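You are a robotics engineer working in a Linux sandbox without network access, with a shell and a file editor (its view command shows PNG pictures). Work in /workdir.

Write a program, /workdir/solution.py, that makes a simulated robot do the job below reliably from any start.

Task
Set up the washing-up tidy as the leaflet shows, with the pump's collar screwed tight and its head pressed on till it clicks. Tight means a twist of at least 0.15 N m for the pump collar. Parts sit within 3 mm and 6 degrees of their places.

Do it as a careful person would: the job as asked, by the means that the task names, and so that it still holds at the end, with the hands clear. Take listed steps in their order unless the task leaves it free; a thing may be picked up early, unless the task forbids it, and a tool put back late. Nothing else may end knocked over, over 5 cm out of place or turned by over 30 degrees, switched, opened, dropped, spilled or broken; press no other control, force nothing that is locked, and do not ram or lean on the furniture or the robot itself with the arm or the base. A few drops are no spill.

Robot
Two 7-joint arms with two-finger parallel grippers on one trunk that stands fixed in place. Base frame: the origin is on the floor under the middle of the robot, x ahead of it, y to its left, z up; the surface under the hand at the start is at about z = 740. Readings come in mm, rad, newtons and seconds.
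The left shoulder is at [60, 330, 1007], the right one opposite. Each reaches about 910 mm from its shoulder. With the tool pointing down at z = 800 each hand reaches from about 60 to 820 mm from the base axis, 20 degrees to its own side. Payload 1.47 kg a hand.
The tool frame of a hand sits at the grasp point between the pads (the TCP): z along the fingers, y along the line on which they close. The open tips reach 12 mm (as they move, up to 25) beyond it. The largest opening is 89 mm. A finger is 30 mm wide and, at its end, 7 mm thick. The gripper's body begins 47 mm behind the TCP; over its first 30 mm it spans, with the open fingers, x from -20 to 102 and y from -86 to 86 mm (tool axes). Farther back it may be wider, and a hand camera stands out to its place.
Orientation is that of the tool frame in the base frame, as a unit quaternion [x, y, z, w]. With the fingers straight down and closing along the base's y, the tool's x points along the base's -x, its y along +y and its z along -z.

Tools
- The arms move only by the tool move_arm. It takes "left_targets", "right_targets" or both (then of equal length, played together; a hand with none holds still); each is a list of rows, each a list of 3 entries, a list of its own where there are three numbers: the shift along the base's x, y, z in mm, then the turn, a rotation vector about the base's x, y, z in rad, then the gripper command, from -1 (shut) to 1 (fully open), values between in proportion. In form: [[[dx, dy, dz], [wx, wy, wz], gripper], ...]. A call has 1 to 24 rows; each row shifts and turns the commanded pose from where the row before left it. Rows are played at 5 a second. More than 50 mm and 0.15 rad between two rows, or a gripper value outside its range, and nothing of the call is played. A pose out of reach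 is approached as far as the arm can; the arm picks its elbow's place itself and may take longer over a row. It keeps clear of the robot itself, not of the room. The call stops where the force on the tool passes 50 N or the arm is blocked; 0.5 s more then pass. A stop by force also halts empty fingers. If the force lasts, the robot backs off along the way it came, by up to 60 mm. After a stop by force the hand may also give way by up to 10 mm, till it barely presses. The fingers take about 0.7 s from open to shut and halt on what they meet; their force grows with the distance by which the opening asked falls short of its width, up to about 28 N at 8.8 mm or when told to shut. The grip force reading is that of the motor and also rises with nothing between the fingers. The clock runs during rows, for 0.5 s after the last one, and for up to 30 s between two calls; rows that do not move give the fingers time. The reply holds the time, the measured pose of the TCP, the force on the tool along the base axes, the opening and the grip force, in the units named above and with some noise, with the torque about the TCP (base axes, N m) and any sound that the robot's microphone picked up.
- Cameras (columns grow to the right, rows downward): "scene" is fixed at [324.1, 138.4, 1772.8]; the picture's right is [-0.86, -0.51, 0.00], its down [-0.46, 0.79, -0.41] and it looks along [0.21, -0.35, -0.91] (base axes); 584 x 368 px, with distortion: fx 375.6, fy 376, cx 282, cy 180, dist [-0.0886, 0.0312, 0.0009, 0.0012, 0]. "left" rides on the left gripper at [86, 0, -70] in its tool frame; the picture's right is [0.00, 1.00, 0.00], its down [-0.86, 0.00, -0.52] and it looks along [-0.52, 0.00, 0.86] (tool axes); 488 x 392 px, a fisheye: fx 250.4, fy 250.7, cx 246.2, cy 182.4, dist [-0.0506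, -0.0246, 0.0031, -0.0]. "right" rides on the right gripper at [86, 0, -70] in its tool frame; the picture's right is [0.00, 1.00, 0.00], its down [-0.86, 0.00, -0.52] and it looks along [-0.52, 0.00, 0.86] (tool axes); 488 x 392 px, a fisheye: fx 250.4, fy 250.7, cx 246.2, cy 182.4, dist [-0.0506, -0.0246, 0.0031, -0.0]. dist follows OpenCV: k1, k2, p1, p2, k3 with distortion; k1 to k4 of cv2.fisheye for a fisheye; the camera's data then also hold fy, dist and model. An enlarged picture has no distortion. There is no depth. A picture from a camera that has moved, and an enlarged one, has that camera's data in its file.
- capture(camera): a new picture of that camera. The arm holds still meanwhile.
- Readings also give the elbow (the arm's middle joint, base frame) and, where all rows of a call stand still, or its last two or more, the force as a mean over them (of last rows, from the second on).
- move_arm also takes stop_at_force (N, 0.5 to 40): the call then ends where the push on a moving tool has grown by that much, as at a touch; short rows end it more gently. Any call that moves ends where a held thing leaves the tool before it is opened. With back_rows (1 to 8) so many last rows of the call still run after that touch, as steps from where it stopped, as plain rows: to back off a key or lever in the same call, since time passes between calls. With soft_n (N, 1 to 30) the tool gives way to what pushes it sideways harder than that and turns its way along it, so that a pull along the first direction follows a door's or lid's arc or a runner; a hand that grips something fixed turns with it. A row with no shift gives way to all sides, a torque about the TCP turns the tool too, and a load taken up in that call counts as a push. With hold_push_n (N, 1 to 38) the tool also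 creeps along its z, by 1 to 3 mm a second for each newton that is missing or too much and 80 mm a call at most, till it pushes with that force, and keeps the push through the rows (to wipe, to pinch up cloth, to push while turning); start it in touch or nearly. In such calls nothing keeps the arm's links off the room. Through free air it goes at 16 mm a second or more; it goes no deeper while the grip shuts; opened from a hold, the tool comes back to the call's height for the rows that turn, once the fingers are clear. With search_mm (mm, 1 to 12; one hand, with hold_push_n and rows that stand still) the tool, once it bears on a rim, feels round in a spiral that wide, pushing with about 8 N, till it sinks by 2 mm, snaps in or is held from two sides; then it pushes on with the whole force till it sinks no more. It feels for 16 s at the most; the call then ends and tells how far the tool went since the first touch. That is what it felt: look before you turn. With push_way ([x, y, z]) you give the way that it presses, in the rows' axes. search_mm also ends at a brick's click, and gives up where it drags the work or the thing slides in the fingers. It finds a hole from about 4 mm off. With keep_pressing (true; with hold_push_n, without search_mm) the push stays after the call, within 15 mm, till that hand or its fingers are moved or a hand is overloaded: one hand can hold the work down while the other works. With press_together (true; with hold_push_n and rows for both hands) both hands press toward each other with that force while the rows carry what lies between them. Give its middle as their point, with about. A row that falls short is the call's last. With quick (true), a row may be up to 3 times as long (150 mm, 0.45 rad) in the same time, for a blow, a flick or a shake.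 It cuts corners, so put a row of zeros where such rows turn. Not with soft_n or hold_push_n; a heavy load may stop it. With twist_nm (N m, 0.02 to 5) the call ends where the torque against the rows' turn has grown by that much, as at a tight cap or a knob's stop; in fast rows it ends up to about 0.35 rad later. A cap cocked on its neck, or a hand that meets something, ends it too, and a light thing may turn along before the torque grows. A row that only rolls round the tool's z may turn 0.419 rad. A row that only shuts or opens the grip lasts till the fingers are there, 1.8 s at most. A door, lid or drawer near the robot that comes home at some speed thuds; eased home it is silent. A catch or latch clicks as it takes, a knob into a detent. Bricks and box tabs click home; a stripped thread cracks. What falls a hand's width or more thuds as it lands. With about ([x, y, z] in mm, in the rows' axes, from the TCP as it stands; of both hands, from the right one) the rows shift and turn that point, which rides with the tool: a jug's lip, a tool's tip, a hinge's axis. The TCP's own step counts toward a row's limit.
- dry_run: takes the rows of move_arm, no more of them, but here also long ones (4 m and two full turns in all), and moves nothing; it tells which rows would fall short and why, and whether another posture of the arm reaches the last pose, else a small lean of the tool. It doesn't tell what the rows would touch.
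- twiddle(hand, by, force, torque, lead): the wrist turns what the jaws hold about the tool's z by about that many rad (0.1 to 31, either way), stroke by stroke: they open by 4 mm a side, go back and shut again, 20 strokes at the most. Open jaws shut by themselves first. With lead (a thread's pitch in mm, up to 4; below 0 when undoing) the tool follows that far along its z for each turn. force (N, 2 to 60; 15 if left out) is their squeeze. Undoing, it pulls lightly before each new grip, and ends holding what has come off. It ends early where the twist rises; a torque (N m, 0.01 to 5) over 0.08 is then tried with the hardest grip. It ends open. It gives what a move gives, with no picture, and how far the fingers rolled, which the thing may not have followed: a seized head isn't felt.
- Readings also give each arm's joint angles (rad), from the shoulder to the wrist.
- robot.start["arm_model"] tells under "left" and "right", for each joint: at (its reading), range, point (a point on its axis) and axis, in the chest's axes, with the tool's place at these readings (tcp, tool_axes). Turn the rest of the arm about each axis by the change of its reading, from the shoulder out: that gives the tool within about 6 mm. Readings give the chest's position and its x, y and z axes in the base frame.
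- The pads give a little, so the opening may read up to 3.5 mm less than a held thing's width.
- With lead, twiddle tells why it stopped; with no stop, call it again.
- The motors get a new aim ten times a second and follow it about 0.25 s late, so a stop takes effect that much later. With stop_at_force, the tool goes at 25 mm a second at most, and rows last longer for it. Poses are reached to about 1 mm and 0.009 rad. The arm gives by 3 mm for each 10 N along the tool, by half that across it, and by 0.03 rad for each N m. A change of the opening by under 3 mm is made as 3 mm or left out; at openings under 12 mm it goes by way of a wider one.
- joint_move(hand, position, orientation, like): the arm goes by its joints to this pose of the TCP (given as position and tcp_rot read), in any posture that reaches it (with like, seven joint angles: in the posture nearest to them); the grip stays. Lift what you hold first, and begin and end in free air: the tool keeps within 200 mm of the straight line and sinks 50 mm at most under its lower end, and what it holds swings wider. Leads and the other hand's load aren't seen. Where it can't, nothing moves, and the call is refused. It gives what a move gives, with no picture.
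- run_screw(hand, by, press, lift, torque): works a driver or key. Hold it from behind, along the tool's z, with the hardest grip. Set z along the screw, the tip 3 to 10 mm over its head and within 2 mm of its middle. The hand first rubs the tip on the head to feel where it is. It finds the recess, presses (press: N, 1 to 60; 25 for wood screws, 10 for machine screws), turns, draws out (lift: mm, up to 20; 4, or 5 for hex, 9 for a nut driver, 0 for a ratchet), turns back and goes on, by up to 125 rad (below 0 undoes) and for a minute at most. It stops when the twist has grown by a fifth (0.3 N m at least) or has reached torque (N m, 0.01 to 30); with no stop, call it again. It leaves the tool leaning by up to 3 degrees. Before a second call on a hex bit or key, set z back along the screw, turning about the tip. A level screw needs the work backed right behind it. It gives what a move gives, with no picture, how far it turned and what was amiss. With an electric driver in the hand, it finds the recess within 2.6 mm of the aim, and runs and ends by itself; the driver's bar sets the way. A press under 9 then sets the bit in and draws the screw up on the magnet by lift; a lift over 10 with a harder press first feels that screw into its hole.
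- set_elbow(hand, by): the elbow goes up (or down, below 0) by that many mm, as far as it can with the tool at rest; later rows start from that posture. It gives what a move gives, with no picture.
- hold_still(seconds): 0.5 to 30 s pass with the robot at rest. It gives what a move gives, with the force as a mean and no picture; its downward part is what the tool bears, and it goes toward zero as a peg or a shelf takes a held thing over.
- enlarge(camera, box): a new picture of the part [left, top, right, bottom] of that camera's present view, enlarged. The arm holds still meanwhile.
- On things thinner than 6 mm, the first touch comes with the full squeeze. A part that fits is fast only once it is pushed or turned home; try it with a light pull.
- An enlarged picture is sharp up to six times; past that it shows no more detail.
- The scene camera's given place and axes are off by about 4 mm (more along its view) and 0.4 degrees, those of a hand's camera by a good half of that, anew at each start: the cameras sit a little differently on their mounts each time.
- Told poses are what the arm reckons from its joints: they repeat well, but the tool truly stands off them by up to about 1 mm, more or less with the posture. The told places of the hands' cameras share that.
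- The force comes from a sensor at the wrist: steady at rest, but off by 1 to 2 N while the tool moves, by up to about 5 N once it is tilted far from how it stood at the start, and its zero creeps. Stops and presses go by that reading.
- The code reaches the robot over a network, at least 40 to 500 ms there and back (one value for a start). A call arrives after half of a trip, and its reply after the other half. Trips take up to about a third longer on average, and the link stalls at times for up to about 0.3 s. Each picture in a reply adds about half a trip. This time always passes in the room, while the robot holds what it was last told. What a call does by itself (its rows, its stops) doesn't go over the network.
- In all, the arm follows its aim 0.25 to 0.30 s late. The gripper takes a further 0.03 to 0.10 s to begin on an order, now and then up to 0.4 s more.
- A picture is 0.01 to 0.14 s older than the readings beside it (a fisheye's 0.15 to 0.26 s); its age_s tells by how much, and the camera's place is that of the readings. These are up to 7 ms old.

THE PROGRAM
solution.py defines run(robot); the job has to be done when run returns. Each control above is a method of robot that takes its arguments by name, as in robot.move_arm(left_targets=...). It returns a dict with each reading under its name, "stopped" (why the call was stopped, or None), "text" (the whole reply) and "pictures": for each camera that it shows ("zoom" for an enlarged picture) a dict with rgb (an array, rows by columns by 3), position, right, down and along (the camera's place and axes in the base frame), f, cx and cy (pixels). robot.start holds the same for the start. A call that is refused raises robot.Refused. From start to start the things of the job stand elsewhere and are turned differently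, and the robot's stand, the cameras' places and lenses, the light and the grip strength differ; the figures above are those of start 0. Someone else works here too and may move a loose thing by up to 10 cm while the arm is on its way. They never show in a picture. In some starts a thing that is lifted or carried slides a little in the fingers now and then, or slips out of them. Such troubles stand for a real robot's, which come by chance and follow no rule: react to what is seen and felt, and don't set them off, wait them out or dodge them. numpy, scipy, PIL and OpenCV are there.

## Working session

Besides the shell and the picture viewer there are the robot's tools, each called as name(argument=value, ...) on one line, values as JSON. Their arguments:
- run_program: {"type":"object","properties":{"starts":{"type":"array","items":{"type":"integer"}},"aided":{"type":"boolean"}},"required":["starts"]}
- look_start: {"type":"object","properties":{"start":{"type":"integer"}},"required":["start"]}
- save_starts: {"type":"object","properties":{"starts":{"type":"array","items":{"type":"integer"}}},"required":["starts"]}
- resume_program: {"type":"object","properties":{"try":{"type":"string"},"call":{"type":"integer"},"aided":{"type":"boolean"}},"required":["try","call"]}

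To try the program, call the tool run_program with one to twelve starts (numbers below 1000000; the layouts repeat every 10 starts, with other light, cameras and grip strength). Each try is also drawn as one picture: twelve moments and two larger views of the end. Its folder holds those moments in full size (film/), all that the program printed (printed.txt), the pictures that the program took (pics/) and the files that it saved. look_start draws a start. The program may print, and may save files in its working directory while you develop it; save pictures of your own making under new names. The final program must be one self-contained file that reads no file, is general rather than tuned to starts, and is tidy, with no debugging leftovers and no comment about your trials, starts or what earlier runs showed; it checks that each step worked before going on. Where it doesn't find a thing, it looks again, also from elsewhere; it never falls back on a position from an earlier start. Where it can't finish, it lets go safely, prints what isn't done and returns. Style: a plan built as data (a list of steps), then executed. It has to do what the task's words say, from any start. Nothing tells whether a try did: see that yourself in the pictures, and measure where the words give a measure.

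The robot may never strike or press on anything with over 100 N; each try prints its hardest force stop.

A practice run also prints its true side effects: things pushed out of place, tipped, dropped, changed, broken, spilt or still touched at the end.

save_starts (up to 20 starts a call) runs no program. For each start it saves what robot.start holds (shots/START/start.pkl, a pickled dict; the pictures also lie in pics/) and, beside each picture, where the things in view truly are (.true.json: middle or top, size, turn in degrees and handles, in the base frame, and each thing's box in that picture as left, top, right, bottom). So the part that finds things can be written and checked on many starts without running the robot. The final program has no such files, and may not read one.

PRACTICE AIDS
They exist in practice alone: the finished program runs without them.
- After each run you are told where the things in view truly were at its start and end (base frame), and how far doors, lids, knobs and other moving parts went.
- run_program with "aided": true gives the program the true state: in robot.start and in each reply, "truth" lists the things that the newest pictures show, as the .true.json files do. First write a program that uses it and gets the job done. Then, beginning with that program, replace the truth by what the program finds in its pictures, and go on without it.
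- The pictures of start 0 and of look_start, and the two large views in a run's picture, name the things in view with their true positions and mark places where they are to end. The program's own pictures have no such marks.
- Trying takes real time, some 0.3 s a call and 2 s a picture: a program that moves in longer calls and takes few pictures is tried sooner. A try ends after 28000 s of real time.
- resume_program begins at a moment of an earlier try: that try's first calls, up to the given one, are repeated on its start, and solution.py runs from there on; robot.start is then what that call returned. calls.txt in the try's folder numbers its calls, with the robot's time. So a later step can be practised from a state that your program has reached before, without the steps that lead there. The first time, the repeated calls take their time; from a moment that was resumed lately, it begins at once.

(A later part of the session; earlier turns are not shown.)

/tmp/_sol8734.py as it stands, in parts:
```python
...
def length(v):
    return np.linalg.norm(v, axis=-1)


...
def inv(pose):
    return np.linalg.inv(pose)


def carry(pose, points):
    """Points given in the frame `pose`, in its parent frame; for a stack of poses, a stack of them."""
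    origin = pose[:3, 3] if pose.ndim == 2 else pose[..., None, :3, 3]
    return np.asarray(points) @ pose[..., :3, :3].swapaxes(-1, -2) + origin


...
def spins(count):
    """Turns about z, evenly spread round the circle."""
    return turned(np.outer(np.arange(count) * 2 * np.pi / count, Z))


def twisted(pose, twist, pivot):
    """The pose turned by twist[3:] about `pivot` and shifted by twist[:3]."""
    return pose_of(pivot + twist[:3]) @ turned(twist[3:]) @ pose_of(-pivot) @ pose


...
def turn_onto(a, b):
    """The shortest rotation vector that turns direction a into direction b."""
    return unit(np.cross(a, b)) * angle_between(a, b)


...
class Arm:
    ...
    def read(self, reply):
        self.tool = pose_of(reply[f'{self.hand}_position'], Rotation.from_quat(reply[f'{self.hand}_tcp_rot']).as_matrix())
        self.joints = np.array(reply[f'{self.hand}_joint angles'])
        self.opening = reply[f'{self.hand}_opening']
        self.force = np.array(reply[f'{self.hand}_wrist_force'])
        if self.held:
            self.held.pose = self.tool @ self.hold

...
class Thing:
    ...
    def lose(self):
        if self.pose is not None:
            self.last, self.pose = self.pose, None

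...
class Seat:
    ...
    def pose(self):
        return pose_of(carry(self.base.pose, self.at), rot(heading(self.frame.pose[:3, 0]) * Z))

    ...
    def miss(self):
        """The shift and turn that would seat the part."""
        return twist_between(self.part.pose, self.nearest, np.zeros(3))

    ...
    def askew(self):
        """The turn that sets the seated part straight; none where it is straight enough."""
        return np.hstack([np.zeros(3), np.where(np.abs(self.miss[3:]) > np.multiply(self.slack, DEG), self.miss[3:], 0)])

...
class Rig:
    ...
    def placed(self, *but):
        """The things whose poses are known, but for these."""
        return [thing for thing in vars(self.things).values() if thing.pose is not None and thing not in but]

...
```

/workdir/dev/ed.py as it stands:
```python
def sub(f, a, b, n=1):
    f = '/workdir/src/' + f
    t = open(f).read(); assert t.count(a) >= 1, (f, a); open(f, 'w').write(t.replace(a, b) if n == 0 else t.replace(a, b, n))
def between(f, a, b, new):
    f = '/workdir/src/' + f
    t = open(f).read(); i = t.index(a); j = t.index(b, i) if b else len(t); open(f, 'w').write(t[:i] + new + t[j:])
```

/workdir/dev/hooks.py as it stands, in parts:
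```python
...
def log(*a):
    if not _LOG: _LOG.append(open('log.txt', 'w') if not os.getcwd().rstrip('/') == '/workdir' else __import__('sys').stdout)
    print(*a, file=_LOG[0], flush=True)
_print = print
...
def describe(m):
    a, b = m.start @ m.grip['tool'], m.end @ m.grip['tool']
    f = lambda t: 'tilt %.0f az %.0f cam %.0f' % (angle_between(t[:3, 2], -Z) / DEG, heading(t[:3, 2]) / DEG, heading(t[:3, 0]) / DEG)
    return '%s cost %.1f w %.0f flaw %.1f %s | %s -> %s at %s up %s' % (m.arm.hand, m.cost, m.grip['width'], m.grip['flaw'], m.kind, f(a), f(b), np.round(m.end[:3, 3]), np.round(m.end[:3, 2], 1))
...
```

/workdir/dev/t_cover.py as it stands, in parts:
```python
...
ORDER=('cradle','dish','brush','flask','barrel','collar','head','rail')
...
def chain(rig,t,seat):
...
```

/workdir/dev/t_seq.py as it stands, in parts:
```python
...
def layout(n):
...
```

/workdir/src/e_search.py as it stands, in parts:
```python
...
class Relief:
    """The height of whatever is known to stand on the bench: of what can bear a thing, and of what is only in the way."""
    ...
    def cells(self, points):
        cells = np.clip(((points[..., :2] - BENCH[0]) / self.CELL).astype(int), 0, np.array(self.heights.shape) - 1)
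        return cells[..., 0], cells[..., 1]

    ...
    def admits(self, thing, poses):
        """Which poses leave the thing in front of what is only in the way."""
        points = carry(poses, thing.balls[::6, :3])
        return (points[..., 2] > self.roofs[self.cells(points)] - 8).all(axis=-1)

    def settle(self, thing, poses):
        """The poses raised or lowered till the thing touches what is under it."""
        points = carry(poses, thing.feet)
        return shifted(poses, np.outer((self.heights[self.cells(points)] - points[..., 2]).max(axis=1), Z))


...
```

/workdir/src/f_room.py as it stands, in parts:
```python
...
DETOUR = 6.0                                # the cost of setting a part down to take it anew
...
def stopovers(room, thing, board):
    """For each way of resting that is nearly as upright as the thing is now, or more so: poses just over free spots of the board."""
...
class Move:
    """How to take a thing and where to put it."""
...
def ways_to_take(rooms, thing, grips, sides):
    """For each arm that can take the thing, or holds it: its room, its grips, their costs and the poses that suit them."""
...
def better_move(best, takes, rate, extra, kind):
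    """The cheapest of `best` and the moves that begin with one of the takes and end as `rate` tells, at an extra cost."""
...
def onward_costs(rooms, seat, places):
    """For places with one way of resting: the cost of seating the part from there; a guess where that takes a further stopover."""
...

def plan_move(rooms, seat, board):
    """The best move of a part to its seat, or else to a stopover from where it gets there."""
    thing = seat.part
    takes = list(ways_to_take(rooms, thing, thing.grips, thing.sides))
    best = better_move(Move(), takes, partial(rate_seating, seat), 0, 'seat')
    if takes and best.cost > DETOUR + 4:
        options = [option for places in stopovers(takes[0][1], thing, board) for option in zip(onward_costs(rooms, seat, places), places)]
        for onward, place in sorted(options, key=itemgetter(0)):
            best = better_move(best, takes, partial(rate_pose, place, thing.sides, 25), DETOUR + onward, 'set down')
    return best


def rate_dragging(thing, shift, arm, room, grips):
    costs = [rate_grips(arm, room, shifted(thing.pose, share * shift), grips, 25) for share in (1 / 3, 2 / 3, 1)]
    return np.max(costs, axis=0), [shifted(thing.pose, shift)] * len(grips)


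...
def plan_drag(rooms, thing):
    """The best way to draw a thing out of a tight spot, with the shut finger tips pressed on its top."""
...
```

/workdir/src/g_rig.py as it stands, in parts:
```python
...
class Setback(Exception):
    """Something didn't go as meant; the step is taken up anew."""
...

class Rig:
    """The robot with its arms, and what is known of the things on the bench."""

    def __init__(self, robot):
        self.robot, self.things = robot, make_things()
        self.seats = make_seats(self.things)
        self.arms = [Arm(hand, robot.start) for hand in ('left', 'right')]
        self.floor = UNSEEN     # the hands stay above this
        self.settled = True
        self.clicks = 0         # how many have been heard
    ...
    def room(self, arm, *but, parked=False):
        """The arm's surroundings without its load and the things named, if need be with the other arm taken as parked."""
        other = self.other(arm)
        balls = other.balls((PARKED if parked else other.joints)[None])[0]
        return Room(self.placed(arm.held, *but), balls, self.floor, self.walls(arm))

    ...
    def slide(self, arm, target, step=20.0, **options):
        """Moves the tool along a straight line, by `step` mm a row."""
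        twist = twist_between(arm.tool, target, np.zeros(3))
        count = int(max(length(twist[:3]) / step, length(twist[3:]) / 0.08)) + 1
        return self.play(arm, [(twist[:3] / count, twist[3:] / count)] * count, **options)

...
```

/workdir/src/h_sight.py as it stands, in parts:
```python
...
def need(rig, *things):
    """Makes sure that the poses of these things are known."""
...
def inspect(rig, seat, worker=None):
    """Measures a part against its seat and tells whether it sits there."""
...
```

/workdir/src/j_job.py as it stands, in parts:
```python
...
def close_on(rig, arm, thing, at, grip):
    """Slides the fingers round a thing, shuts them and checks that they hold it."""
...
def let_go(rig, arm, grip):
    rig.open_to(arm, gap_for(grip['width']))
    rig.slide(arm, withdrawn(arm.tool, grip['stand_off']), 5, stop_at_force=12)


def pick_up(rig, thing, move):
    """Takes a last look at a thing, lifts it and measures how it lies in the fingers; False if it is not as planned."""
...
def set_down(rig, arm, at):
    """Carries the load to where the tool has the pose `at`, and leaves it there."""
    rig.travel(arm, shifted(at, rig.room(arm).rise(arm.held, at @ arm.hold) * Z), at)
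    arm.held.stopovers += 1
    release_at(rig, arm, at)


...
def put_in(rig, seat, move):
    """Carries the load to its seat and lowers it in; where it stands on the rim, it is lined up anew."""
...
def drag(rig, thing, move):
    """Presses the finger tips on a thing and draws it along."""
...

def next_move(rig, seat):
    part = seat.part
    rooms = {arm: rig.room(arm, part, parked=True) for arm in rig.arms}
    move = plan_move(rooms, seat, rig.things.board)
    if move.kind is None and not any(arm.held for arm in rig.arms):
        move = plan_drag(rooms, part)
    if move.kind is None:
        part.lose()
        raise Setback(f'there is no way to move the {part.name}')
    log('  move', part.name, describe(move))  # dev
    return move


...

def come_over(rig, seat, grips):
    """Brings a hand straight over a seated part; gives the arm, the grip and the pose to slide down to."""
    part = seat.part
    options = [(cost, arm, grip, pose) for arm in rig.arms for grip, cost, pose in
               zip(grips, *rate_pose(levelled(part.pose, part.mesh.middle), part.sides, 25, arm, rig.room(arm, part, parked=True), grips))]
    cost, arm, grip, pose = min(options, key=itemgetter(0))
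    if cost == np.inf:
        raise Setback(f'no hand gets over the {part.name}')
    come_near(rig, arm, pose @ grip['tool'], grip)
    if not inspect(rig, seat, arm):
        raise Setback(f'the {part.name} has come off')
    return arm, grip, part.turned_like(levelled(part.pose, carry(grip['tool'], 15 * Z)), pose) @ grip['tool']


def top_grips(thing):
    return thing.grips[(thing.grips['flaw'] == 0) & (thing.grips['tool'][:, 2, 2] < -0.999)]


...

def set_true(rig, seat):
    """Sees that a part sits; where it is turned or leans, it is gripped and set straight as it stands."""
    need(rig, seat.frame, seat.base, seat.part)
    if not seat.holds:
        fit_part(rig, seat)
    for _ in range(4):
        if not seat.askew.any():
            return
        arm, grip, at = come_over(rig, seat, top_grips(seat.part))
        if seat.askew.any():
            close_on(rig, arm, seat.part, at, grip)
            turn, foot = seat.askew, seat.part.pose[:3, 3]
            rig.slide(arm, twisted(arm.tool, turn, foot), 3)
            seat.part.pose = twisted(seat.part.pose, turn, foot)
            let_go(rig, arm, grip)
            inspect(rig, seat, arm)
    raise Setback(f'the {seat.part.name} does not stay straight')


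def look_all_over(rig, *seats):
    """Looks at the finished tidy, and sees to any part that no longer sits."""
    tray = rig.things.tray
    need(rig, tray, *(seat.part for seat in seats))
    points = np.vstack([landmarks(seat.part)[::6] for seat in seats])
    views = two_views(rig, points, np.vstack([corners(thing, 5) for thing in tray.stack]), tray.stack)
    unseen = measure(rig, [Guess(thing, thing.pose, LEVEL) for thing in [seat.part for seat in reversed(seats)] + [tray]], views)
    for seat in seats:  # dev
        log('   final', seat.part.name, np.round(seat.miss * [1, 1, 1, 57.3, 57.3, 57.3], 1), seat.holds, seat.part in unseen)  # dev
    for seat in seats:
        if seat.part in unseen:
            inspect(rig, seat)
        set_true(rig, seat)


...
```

```bash
cd /workdir && cat > dev/t_moved.py <<'E'
exec(open('/workdir/dev/t_cover.py').read())
def moved(k,seed):
    R=np.random.default_rng(seed); rig=layout(seed%10)
    for o in ORDER[:ORDER.index(k)]: getattr(rig.things,o).pose=getattr(rig.seats,o).pose
    t=getattr(rig.things,k); seat=getattr(rig.seats,k)
    others=rig.placed(t); relief=Relief(others); tree=cKDTree(np.vstack([carry(o.pose,o.skin) for o in others]))
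    ups=(np.array(t.rests)[:,None]@spins(t.sides))[...,2,:3].reshape(-1,3)@t.pose[:3,:3].T; up=ups[np.argmax(ups[:,2])]
    flat=twisted(t.pose,np.hstack([np.zeros(3),turn_onto(up,Z)]),t.middle)
    for _ in range(300):
        a=R.uniform(0,6.283); p=twisted(flat,np.hstack([R.uniform(50,100)*np.array([np.cos(a),np.sin(a),0]),R.uniform(-.4,.4)*Z]),t.middle)
        p=relief.settle(t,p[None])[0]; pts=carry(p,t.skin[::3]); floor=relief.heights[relief.cells(pts)]; low=pts[:,2].min()
        if low<751 and (pts[:,2]-floor).min()>-1 and np.median(floor)>low-2 and relief.admits(t,p) and tree.query(pts[pts[:,2]>low+4])[0].min()>3:
            t.pose=p; return rig,t,seat
    return None,None,None
if 't_moved' in sys.argv[0]:
  for k in sys.argv[3:]:
    n=m=0; t0=time.time()
    for seed in range(int(sys.argv[1]),int(sys.argv[2])):
        rig,t,seat=moved(k,seed)
        if rig is None: continue
        far=min(length(carry(t.pose,t.skin)-a.pivots[0]).min() for a in rig.arms)
        head='%s %d at %s up %s far %.0f'%(k,seed,np.round(t.middle).astype(int),np.round(t.pose[2,:3],1)+0,far)
        ok,out=chain(rig,t,seat); n+=ok; m+=1
        if not ok or len(out)>1 or os.environ.get('V'): _print('  ','ok  ' if ok else 'FAIL',head,' | '.join(out),flush=True)
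    _print(k,n,'of',m,'%.0fs'%(time.time()-t0),flush=True)
E
export OMP_NUM_THREADS=1 OPENBLAS_NUM_THREADS=1; (timeout 560 python3 dev/t_moved.py 0 100 head cradle dish > /tmp/a.txt 2>&1 &  timeout 560 python3 dev/t_moved.py 0 100 collar brush flask > /tmp/b.txt 2>&1; wait); cat /tmp/a.txt /tmp/b.txt
```

```text
   ok   head 1 at [758  44 751] up [0. 0. 1.] far 784 w7/f6.0 c16 t23>23 up1 | w24/f0.0 c0 t0>0
   FAIL head 5 at [ 907 -107  751] up [0. 0. 1.] far 883 NONE
   ok   head 11 at [639 -25 761] up [0. 0. 1.] far 673 w7/f5.0 c13 t8>8 up1 | w24/f0.0 c0 t0>0
   FAIL head 13 at [854 -47 751] up [0. 0. 1.] far 853 NONE
   ok   head 14 at [721  92 761] up [0. 0. 1.] far 714 w7/f6.0 c13 t15>15 up1 | w24/f0.0 c0 t0>0
   FAIL head 15 at [ 844 -107  751] up [0. 0. 1.] far 826 NONE
   ok   head 16 at [742 111 751] up [0. 0. 1.] far 747 w7/f6.0 c15 t23>23 up1 | w24/f0.0 c0 t0>0
   ok   head 18 at [ 748 -151  751] up [0. 0. 1.] far 744 drag[   0. -100.] t51 | w24/f0.7 c1 t0>0
   ok   head 19 at [749 -10 751] up [0. 0. 1.] far 787 drag[42. 42.] t54 | w24/f0.7 c4 t23>23
   ok   head 21 at [741  72 751] up [0. 0. 1.] far 752 w24/f0.7 c17 t60>60 up1 | w24/f0.0 c0 t0>0
   ok   head 23 at [765 -54 751] up [0. 0. 1.] far 774 drag[  0. 100.] t41 | w24/f0.7 c2 t15>15
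   ok   head 25 at [903  20 751] up [0. 0. 1.] far 903 w24/f0.7 c15 t52>52 up1 | w24/f0.0 c0 t0>0
   ok   head 29 at [738  61 751] up [0. 0. 1.] far 753 drag[71. 71.] t36 | w24/f0.7 c3 t22>22
   ok   head 34 at [751 106 751] up [0. 0. 1.] far 740 w7/f5.0 c14 t8>8 up1 | w24/f0.0 c0 t0>0
   ok   head 41 at [757   4 751] up [0. 0. 1.] far 789 drag[  0. 100.] t54 | w24/f0.7 c2 t15>15
   ok   head 42 at [ 677 -133  761] up [0. 0. 1.] far 679 drag[   0. -100.] t24 | w24/f0.0 c0 t0>0
   ok   head 43 at [763 -20 751] up [0. 0. 1.] far 787 drag[38. 92.] t44 | w24/f0.7 c3 t23>23
   ok   head 45 at [807 -56 751] up [0. 0. 1.] far 806 drag[  0. 100.] t59 | w24/f0.7 c4 t22>22
   ok   head 46 at [834  15 751] up [0. 0. 1.] far 854 w7/f8.0 c18 t27>27 up1 | w24/f0.0 c0 t0>0
   ok   head 52 at [743 -59 751] up [0. 0. 1.] far 765 drag[71. 71.] t44 | w24/f0.7 c4 t22>22
   ok   head 53 at [879  29 751] up [0. 0. 1.] far 882 w7/f8.0 c21 t40>40 up1 | w24/f0.0 c0 t0>0
   FAIL head 55 at [ 922 -103  751] up [0. 0. 1.] far 900 NONE
   ok   head 58 at [ 629 -112  761] up [0. 0. 1.] far 639 drag[38. 92.] t41 | w24/f0.0 c0 t0>0
   FAIL head 65 at [949   0 751] up [0. 0. 1.] far 952 NONE
   ok   head 72 at [757 -89 751] up [0. 0. 1.] far 767 drag[71. 71.] t58 | w24/f0.7 c9 t38>38
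   ok   head 76 at [754  93 751] up [0. 0. 1.] far 762 w7/f8.0 c21 t45>45 up1 | w24/f0.0 c0 t0>0
   ok   head 81 at [764  56 751] up [0. 0. 1.] far 782 w7/f6.0 c15 t23>23 up1 | w24/f0.0 c0 t0>0
   ok   head 82 at [759 -63 751] up [0. 0. 1.] far 773 w24/f0.7 c17 t60>60 up1 | w24/f0.0 c0 t0>0
   ok   head 84 at [646  10 761] up [0. 0. 1.] far 685 w7/f6.0 c13 t15>15 up1 | w24/f0.0 c0 t0>0
   FAIL head 85 at [947  -2 751] up [0. 0. 1.] far 951 NONE
   ok   head 86 at [844  31 751] up [0. 0. 1.] far 856 w7/f8.0 c19 t33>33 up1 | w24/f0.0 c0 t0>0
   ok   head 89 at [742  47 751] up [0. 0. 1.] far 757 drag[92. 38.] t46 | w24/f0.7 c4 t22>22
   ok   head 92 at [640 -17 761] up [0. 0. 1.] far 693 w7/f6.0 c15 t21>21 up1 | w24/f0.0 c0 t0>0
   ok   head 93 at [870  16 751] up [0. 0. 1.] far 879 drag[-11.  28.] t42 | w24/f0.7 c13 t45>45
   ok   head 99 at [746  24 751] up [0. 0. 1.] far 772 drag[71. 71.] t44 | w24/f0.7 c4 t23>23
head 94 of 100 325s
cradle 100 of 100 47s
   ok   dish 4 at [844   9 753] up [0. 0. 1.] far 855 drag[  0. 100.] t30 | w54/f0.5 c10 t30>30 up1 | w54/f0.5 c1 t0>0
   ok   dish 14 at [837  23 753] up [0. 0. 1.] far 844 w54/f0.5 c10 t30>30 up1 | w54/f0.5 c1 t0>0
   ok   dish 24 at [821  17 753] up [0. 0. 1.] far 832 w54/f0.5 c11 t30>30 up1 | w54/f0.5 c1 t0>0
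   ok   dish 34 at [867  37 753] up [0. 0. 1.] far 866 drag[-23.  55.] t32 | w54/f0.5 c10 t30>30 up1 | w54/f0.5 c1 t0>0
   ok   dish 44 at [818  79 753] up [0. 0. 1.] far 809 w54/f0.5 c9 t22>23 up1 | w54/f0.5 c1 t0>0
   ok   dish 64 at [844   9 753] up [0. 0. 1.] far 856 drag[  0. 100.] t32 | w54/f0.5 c10 t30>30 up1 | w54/f0.5 c1 t0>0
   ok   dish 74 at [860  37 753] up [0. 0. 1.] far 860 drag[ 0. 60.] t34 | w54/f0.5 c10 t30>30 up1 | w54/f0.5 c1 t0>0
   ok   dish 84 at [824  85 753] up [0. 0. 1.] far 813 w54/f0.5 c9 t23>23 up1 | w54/f0.5 c1 t0>0
   ok   dish 94 at [837  54 753] up [0. 0. 1.] far 834 w54/f0.5 c10 t30>30 up1 | w54/f0.5 c1 t0>0
   ok   collar 0 at [ 762 -141  749] up [0. 0. 1.] far 752 drag[   0. -100.] t20 | w36/f0.7 c1 t8>8
   ok   collar 2 at [ 755 -157  749] up [0. 0. 1.] far 742 drag[   0. -100.] t24 | w36/f0.7 c1 t0>0
   ok   collar 10 at [ 861 -109  749] up [0. 0. 1.] far 851 drag[ 0. 60.] t30 | drag[ 0. 30.] t36 | w36/f0.7 c11 t45>45
   ok   collar 25 at [ 800 -165  749] up [0. 0. 1.] far 782 drag[   0. -100.] t33 | w36/f0.7 c2 t15>15
   ok   collar 27 at [768 -42 749] up [0. 0. 1.] far 787 drag[23. 55.] t48 | w36/f0.7 c3 t23>23
   FAIL collar 37 at [765 -60 749] up [0. 0. 1.] far 779 NONE
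   FAIL collar 40 at [882 -62 749] up [0. 0. 1.] far 883 drag[  0. -30.] t41 | NONE
   FAIL collar 47 at [784 -68 749] up [0. 0. 1.] far 793 NONE
   ok   collar 50 at [ 864 -103  749] up [0. 0. 1.] far 855 drag[-11.  28.] t31 | drag[-23.  55.] t31 | w36/f0.7 c5 t30>30
   ok   collar 57 at [759 -47 749] up [0. 0. 1.] far 779 drag[71. 71.] t59 | w36/f0.7 c5 t30>30
   FAIL collar 70 at [ 888 -112  749] up [0. 0. 1.] far 875 NONE
   ok   collar 77 at [806 -56 749] up [0. 0. 1.] far 817 drag[38. 92.] t57 | w36/f0.7 c5 t30>30
   ok   collar 80 at [ 746 -161  749] up [0. 0. 1.] far 733 drag[   0. -100.] t30 | w36/f0.7 c2 t15>15
   ok   collar 90 at [745 -33 749] up [0. 0. 1.] far 771 drag[92. 38.] t54 | w36/f0.7 c6 t30>30
   ok   collar 97 at [756 -44 749] up [0. 0. 1.] far 777 drag[23. 55.] t60 | w36/f0.7 c6 t30>30
collar 96 of 100 105s
   ok   brush 0 at [ 725 -308  770] up [-1.  0.  0.] far 665 w42/f0.0 c11 t0>0 up0 | w34/f1.0 c5 t45>45
   ok   brush 2 at [ 725 -327  770] up [-0.9  0.5  0. ] far 666 w42/f0.0 c11 t0>0 up0 | w34/f1.0 c5 t45>45
   ok   brush 12 at [ 698 -241  770] up [-0.9  0.5  0. ] far 645 w42/f0.0 c13 t21>15 up0 | w34/f1.0 c5 t45>45
   ok   brush 18 at [ 716 -308  771] up [-0.9 -0.5  0. ] far 657 w42/f0.0 c11 t0>0 up0 | w34/f1.0 c5 t45>45
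   ok   brush 28 at [ 720 -310  771] up [-0.9 -0.5  0. ] far 660 w42/f0.0 c11 t0>0 up0 | w34/f1.0 c5 t45>45
   ok   brush 32 at [ 704 -245  770] up [-0.9  0.5  0. ] far 651 w42/f0.0 c12 t17>7 up0 | w34/f1.0 c5 t45>45
   ok   brush 42 at [ 703 -241  770] up [-0.9  0.5  0. ] far 650 w42/f0.0 c13 t17>8 up0 | w34/f1.0 c5 t45>45
   ok   brush 48 at [ 700 -287  771] up [-0.9 -0.5  0. ] far 643 w42/f0.0 c11 t0>0 up0 | w34/f1.0 c5 t45>45
   ok   brush 52 at [ 709 -314  770] up [-0.9  0.5  0. ] far 651 w42/f0.0 c11 t0>0 up0 | w34/f1.0 c5 t45>45
   ok   brush 58 at [ 788 -157  761] up [-0.9 -0.5  0. ] far 747 drag[ 0. 60.] t15 | w34/f1.0 c15 t21>15 up0 | w34/f1.0 c5 t45>45
   ok   brush 72 at [ 721 -285  770] up [-0.9  0.5  0. ] far 663 w42/f0.0 c11 t0>0 up0 | w34/f1.0 c5 t45>45
   ok   brush 78 at [ 722 -328  771] up [-0.9 -0.5  0. ] far 662 w42/f0.0 c11 t0>0 up0 | w34/f1.0 c5 t45>45
   ok   brush 88 at [ 788 -164  761] up [-0.9 -0.5  0. ] far 746 drag[  0. 100.] t35 | w34/f1.0 c14 t22>22 up0 | w34/f1.0 c5 t45>45
   ok   brush 90 at [ 708 -200  770] up [-1.  0.  0.] far 661 drag[-38. -92.] t12 | w34/f1.0 c6 t15>75
   ok   brush 92 at [ 725 -294  770] up [-0.9  0.5  0. ] far 666 w42/f0.0 c11 t0>0 up0 | w34/f1.0 c5 t45>45
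brush 100 of 100 196s
flask 100 of 100 46s
```

```bash
cd /workdir && cat > /tmp/nr.py <<'E'
exec(open('/workdir/dev/t_moved.py').read())
for k,seeds in (('head',(5,13,15,55,65,85)),('collar',(37,40,47,70))):
    for seed in seeds:
        rig,t,seat=moved(k,seed); rig.things.rail.pose=None
        _print(k,seed,np.round(t.middle),*chain(rig,t,seat),flush=True)
E
export OMP_NUM_THREADS=1 OPENBLAS_NUM_THREADS=1; (python3 /tmp/nr.py > /tmp/a.txt 2>&1; timeout 400 python3 dev/t_cover.py 0 60 rail flask cradle >> /tmp/a.txt 2>&1) & timeout 560 python3 dev/t_cover.py 0 60 collar head barrel brush dish > /tmp/b.txt 2>&1; wait; cat /tmp/a.txt /tmp/b.txt
```

```text
head 5 [ 907. -107.  751.] True ['w24/f0.7 c13 t45>45 up1', 'w24/f0.0 c0 t0>0']
head 13 [854. -47. 751.] True ['w7/f8.0 c19 t33>33 up1', 'w24/f0.0 c0 t0>0']
head 15 [ 844. -107.  751.] True ['w24/f0.7 c3 t22>22']
head 55 [ 922. -103.  751.] True ['drag[-23.  55.] t49', 'w24/f0.7 c13 t45>45']
head 65 [949.   0. 751.] False ['NONE']
head 85 [947.  -2. 751.] False ['NONE']
collar 37 [765. -60. 749.] True ['w36/f0.7 c2 t15>15']
collar 40 [882. -62. 749.] True ['w36/f0.7 c11 t45>45']
collar 47 [784. -68. 749.] True ['w36/f0.7 c8 t38>38']
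collar 70 [ 888. -112.  749.] True ['drag[-38.  92.] t37', 'w36/f0.7 c8 t38>38']
   FAIL rail 51 at [233   0  -7] up [0. 1. 0.] drag[11. 28.] t27 | drag[21. 21.] t29 | drag[-21.  21.] t23 | drag[ 0. 30.] t25 | w6/f4.0 c53 t0>0 up0
rail 59 of 60 125s
flask 60 of 60 28s
cradle 60 of 60 68s
collar 60 of 60 299s
```

```bash
cd /workdir && for s in 100 101 102 103 104 106 107 108; do echo "== $s"; sed -n '/^STEP 9/,$p' runs/036_start$s/log.txt | grep -E "seated miss|final cloth|gripped|>>>|^   miss|bears|STEP 1[01]" | cut -c1-120; done
```

```text
== 100
   gripped 5.9 of 6.0 off [ 0.1  0.8 -0.3] force [-1.2 -0.5  0.9]
   miss [ -2.6   4.6 -33.7   2.7  -0.5  -3.2]
   miss [ -0.4  -1.1 -24.5  -0.1   0.2   0.4]
   bears at [ 0.6  0.4  0.   0.1 -0.2 -0.4] force [ 0.  -0.2  1.2]
   seated miss [-1.   0.6  0.2  0.1 -0.8  0. ] True
STEP 10 set the cloth rail upright call 395 t 692.4 cpu 131
STEP 11 check that all still sits call 395 t 692.4 cpu 131
   final cloth rail [-2.2  0.4  0.7 -0.  -0.7  0.1] True False
>>> The washing-up tidy is set up.
== 101
   gripped 5.9 of 6.0 off [ 0.3 -0.9  0.3] force [0.3 0.5 0.9]
   miss [ -2.6   1.  -21.7   0.    0.1  -0.2]
   bears at [ 0.4  0.3 -0.4 -0.  -0.3  0.2] force [0.5 0.2 1.2]
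   seated miss [ 0.  -0.4  0.5 -0.   0.   0.1] True
STEP 10 set the cloth rail upright call 370 t 696.6 cpu 131
STEP 11 check that all still sits call 370 t 696.6 cpu 131
   final cloth rail [-1.5 -0.9 -0.1  0.1  0.2 -0.3] True False
>>> The washing-up tidy is set up.
== 102
   gripped 6.1 of 6.0 off [ 0.1 -0.3 -0.3] force [-0.8 -0.6 -0.2]
   miss [  0.8   2.2 -23.3   0.2  -0.3  -0.6]
   bears at [ 0.6 -0.1  0.3  0.1 -0.2  0.1] force [-0.2 -0.1  0.6]
   seated miss [ 0.1  0.4  0.1  0.1 -2.  -0.2] True
STEP 10 set the cloth rail upright call 366 t 730.3 cpu 128
   seated miss [ 0.2  0.   0.1  0.1 -2.1 -0.1] True
   gripped 6.1 of 6.0 off [-0.2 -0.2  0.1] force [-0.5 -0.5 -0.1]
   seated miss [ 0.3 -0.4 -0.1  0.1  2.6  0. ] True
   seated miss [ 0.3 -0.7 -0.1  0.1  2.6 -0.1] True
   gripped 6.1 of 6.0 off [ 0.1 -0.2 -0.3] force [-0.5 -0.9  0.4]
   seated miss [ 0.2 -0.   0.1  0.1  2.2  0.2] True
   seated miss [ 0.1 -0.3  0.   0.1  2.3  0.2] True
   gripped 6.1 of 6.0 off [ 0.1  0.3 -0.2] force [-0.3 -0.4 -0.2]
   seated miss [ 0.2 -0.2  0.1  0.1  2.7  0. ] True
   seated miss [ 0.5 -0.5 -0.   0.1  2.6 -0.2] True
   gripped 6.1 of 6.0 off [0.1 0.3 0. ] force [-0.7 -0.2 -0.6]
   seated miss [ 1.  -0.2  0.1 -0.  -0.7 -0. ] True
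>>> set the cloth rail upright: the cloth rail does not stay straight
STEP 11 check that all still sits call 425 t 812.4 cpu 138
   final cloth rail [-0.3 -0.1  0.2  0.2 -0.3 -0.9] True False
>>> The washing-up tidy is set up.
== 103
   gripped 6.1 of 6.0 off [ 0.  -0.9 -0.3] force [-2.5 -0.3  0. ]
   miss [ -4.2   4.  -25.3   0.5   0.3  -0.9]
   miss [ -0.4   0.2 -23.9  -0.   -0.2  -0.1]
   bears at [ 0.   0.1  0.1 -0.2 -0.1 -0. ] force [0.5 0.2 0.5]
   seated miss [ 0.1  0.2 -0.4  0.1  2.7 -0.1] True
STEP 10 set the cloth rail upright call 393 t 879.0 cpu 137
   seated miss [ 0.4  0.1 -0.5  0.1  2.6 -0.1] True
   gripped 5.8 of 6.0 off [ 0.1  0.1 -1. ] force [ 0.1 -0.1  0.2]
   seated miss [-0.3 -0.  -0.5  0.1  4.  -0.1] True
   seated miss [-0.3  0.1 -0.5  0.1  4.  -0.1] True
   gripped 6.1 of 6.0 off [ 0.1 -0.4  0.2] force [0.1 0.1 0.2]
   seated miss [-0.   0.4 -0.3  0.1  2.6 -0.1] True
   seated miss [ 0.4  0.4 -0.4  0.1  2.5 -0.1] True
   gripped 6.1 of 6.0 off [-0.5 -0.4  0.3] force [0.1 0.1 0.2]
   seated miss [ 0.1  0.3 -0.3  0.1  0.  -0.1] True
STEP 11 check that all still sits call 435 t 945.5 cpu 143
   final cloth rail [-0.9  0.3  0.2  0.1 -0.1 -0.1] True False
>>> The washing-up tidy is set up.
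== 104
   gripped 6.0 of 6.0 off [-0.7  0.1  0.4] force [0.3 0.1 0.5]
   miss [ -0.5   2.  -25.7   0.4  -0.   -0.1]
   bears at [-0.   0.8  0.8 -0.  -0.1  0.1] force [0.4 0.2 1.1]
   seated miss [ 0.1 -0.6 -0.  -0.2  0.1  0.1] True
STEP 10 set the cloth rail upright call 394 t 704.7 cpu 140
STEP 11 check that all still sits call 394 t 704.7 cpu 140
   final cloth rail [ 1.3 -0.8  0.1 -0.   0.3 -0.7] True False
>>> The washing-up tidy is set up.
== 106
   gripped 5.9 of 6.0 off [ 1.   0.2 -0.4] force [-0.4  0.1 -0.3]
   miss [  0.   -2.7 -23.6  -0.5   0.1   0.3]
   bears at [ 0.3 -0.4  0.1  0.2 -0.1  0. ] force [-0.3  0.4  0. ]
   seated miss [-0.1  0.2  0.1 -0.1  0.1  0.1] True
STEP 10 set the cloth rail upright call 407 t 712.7 cpu 131
STEP 11 check that all still sits call 407 t 712.7 cpu 131
   final cloth rail [-1.   0.4  0.8  0.1  0.1  0.1] True False
>>> The washing-up tidy is set up.
== 107
   gripped 5.9 of 6.0 off [-0.1  0.3 -0.5] force [-0.1  0.4  0.8]
   miss [  0.6  -0.8 -22.7   0.1  -0.1  -0.3]
   bears at [ 0.2 -0.1  0.2 -0.1  0.   0.1] force [0.4 0.3 0.5]
   seated miss [ 0.3 -0.4  0.4 -0.2 -0.1  0.3] True
STEP 10 set the cloth rail upright call 359 t 737.5 cpu 115
STEP 11 check that all still sits call 359 t 737.5 cpu 115
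   final cloth rail [-0.1  0.   0.1  0.1 -0.2  0.1] True False
>>> The washing-up tidy is set up.
== 108
   gripped 5.9 of 6.0 off [ 0.5 -0.6 -0.5] force [-0.2  0.5 -0.8]
   miss [ -1.1   0.2 -24.1   0.2   0.3   0.2]
   bears at [ 0.6  0.1  0.2 -0.3  0.2  0.1] force [ 0.1  0.3 -0.2]
   seated miss [ 0.1  0.3 -0.5  0.  -2.7 -0. ] True
STEP 10 set the cloth rail upright call 414 t 769.3 cpu 148
   seated miss [ 0.5 -0.  -0.2 -0.  -3.2 -0.3] True
   gripped 5.9 of 6.0 off [-0.3 -0.1 -1.1] force [ 0.   0.5 -0.9]
   seated miss [-0.1 -0.1 -0.3 -0.1  2.5 -0. ] True
   seated miss [-0.5 -0.2 -0.3 -0.2  2.7  0. ] True
   gripped 5.9 of 6.0 off [ 0.7 -0.4  1. ] force [ 0.1 -0.1 -0.4]
   seated miss [ 0.1 -0.4 -0.8 -0.1 -3.4 -0.1] True
   seated miss [ 0.5  0.  -0.1 -0.1 -3.3 -0.2] True
   gripped 5.9 of 6.0 off [-0.5  0.2  0. ] force [ 0.   0.3 -0.5]
   seated miss [-0.1 -0.5 -0.3 -0.1 -0.3 -0.2] True
STEP 11 check that all still sits call 458 t 826.4 cpu 158
   final cloth rail [-3.3  0.4 -0.4 -0.2  0.1 -0.3] True False
>>> The washing-up tidy is set up.
```

```bash
cd /workdir && python3 - <<'E'
exec(open('dev/ed.py').read())
between('f_room.py', 'def plan_move(', 'def rate_dragging(', '''def plan_move(rooms, seat, board, direct=True):
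    """The best move of a part to its seat, if it may go there directly, or else to a stopover from where it gets there."""
    thing = seat.part
    takes = list(ways_to_take(rooms, thing, thing.grips, thing.sides))
    best = better_move(Move(), takes, partial(rate_seating, seat), 0, 'seat') if direct else Move()
    if takes and best.cost > DETOUR + 4:
        options = [option for places in stopovers(takes[0][1], thing, board) for option in zip(onward_costs(rooms, seat, places), places)]
        for onward, place in sorted(options, key=itemgetter(0)):
            best = better_move(best, takes, partial(rate_pose, place, thing.sides, 25), DETOUR + onward, 'set down')
    return best


''')
between('j_job.py', 'def next_move(', 'def come_over(', '''def next_move(rig, seat, direct):
    part = seat.part
    rooms = {arm: rig.room(arm, part, parked=True) for arm in rig.arms}
    move = plan_move(rooms, seat, rig.things.board, direct)
    if move.kind is None and not any(arm.held for arm in rig.arms):
        move = plan_drag(rooms, part)
    if move.kind is None:
        raise NoWay(f'there is no way to move the {part.name}')
    log('  move', part.name, describe(move))  # dev
    return move


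def advance(rig, seat, direct=True):
    """Makes one move with a part, and tells whether it sits after that."""
    need(rig, seat.part)
    move = next_move(rig, seat, direct)
    if move.kind == 'drag':
        drag(rig, seat.part, move)
    elif pick_up(rig, seat.part, move):
        move = next_move(rig, seat, direct)
        if move.kind == 'seat':
            put_in(rig, seat, move)
            return inspect(rig, seat, move.arm)
        set_down(rig, move.arm, move.end @ inv(move.arm.hold))
    return False


def make_way(rig, part):
    """Lays the rail down on the board, if it still stands in its holder and may keep the hands from the part; tells whether it did."""
    rail, holder = rig.things.rail, rig.seats.rail_holder
    need(rig, rail)
    if part is rail or any(arm.held for arm in rig.arms) or not holder.holds:
        return False
    advance(rig, rig.seats.rail, direct=False)
    return True


def fit_part(rig, seat):
    """Brings a part to its seat, if need be by way of the board, and sees that it sits."""
    need(rig, seat.frame, seat.base, seat.part)
    if length(seat.miss[:3]) < 15 and inspect(rig, seat):
        return
    if seat.part.riders:
        raise Setback(f'the {seat.part.name} is off its place, with other parts on it')
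    seat.base.riders.discard(seat.part)
    for _ in range(6):
        try:
            if advance(rig, seat):
                return
        except NoWay:
            if not make_way(rig, seat.part):
                seat.part.lose()
                raise
    raise Setback(f'the {seat.part.name} does not get to its place')


''')
between('j_job.py', 'def set_true(', 'def look_all_over(', '''def straighten(rig, seat):
    """Grips a seated part that is turned or leans, and sets it straight as it stands."""
    arm, grip, at = come_over(rig, seat, top_grips(seat.part))
    if seat.askew.any():
        close_on(rig, arm, seat.part, at, grip)
        turn, foot = seat.askew, seat.part.pose[:3, 3]
        rig.slide(arm, twisted(arm.tool, turn, foot), 3)
        seat.part.pose = twisted(seat.part.pose, turn, foot)
        let_go(rig, arm, grip)
        inspect(rig, seat, arm)


def set_true(rig, seat):
    """Sees that a part sits, and sits straight."""
    need(rig, seat.frame, seat.base, seat.part)
    if not seat.holds:
        fit_part(rig, seat)
    for _ in range(4):
        if seat.askew.any():
            straighten(rig, seat)
    if seat.askew.any():
        raise Setback(f'the {seat.part.name} does not stay straight')


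''')
sub('g_rig.py', '''class Rig:
''', '''class NoWay(Setback):
    """No hand can get at a part, or bring it on."""


class Rig:
''')
E
cat dev/ed.py; grep -n "next_move" dev/*.py; cat dev/x_drop.py dev/x_hr.py; sed -n '/^def stopovers/,/^@dataclass/p' src/f_room.py
```

```text
def sub(f, a, b, n=1):
    f = '/workdir/src/' + f
    t = open(f).read(); assert t.count(a) >= 1, (f, a); open(f, 'w').write(t.replace(a, b) if n == 0 else t.replace(a, b, n))
def between(f, a, b, new):
    f = '/workdir/src/' + f
    t = open(f).read(); i = t.index(a); j = t.index(b, i) if b else len(t); open(f, 'w').write(t[:i] + new + t[j:])
dev/t_plan.py:14:        t0=time.time(); next_move(rig,next(s for s in vars(rig.seats).values() if s.part is thing)); print(k,len(thing.grips),time.time()-t0)

# fault injection: every part is let fall once somewhere on its way
DROPQ, DRNG = {'sponge cradle', 'brush dish', 'palm brush', 'flask', 'pump barrel', 'pump collar', 'pump head', 'cloth rail'}, []
_travel = Rig.travel
def travel(rig, arm, tool, work):
    if arm.held and arm.held.name in DROPQ:
        if not DRNG: DRNG.append(np.random.default_rng(int(rig.robot.start['pictures']['left']['f'] * 1000)))
        DROPQ.remove(arm.held.name)
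        (joints,), _ = arm.solve(tool[None], arm.solve(work[None])[0])
        rig.park(rig.other(arm))
        stops = [arm.joints] + (find_route(arm, rig.room(arm), joints) or [arm.joints])
        s = DRNG[0].uniform(0, len(stops) - 1); k = int(s)
        rig.follow(arm, stops[1:k + 1] + [stops[k] + (s - k) * (stops[k + 1] - stops[k])])
        log('   DROP', arm.held.name, 'from', np.round(arm.held.middle))
        way = unit((tool - arm.tool)[:3, 3] * (1, 1, 0)) * 4
        r = rig.robot.move_arm(**{arm.hand + '_targets': [[way.tolist(), [0, 0, 0], min(1.0, (arm.opening + 14) / 44 - 1)]] * 4})
        arm.read(r); thing, arm.held = arm.held, None; arm.order = min(1.0, arm.opening / 44 - 1); thing.lose()
        raise Setback('the %s was let fall by the test' % thing.name)
    _travel(rig, arm, tool, work)
Rig.travel = travel

DROPQ &= {'pump head', 'cloth rail'}
def stopovers(room, thing, board):
    """For each way of resting that is nearly as upright as the thing is now, or more so: poses just over free spots of the board."""
    spots = carry(board.pose, [(x, y, 10 + LEAVE) for x in range(-230, 231, 20) for y in range(-90, 91, 20)])
    taken = room.points[room.points[:, 2] > spots[0, 2], :2]
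    freedom = np.minimum(cKDTree(taken).query(spots[:, :2])[0], 110) - length(spots - thing.middle) / 20
    best = spots[np.argmax(freedom)]
    second = spots[np.argmax(np.where(length(spots - best) > 200, freedom, -np.inf))]
    for rest in [rest for rest in thing.rests if thing.pose[2, 2] - 0.75 < rest[2, 2] < thing.pose[2, 2] + 1.5] or thing.rests:
        turns = spins(8 if abs(rest[2, 2]) < 0.9 else max(8 // thing.sides, 1)) @ turned(0.3 * thing.stopovers * Z)
        yield np.concatenate([pose_of(spot) @ turns @ rest for spot in (best, second)])


@dataclass
```

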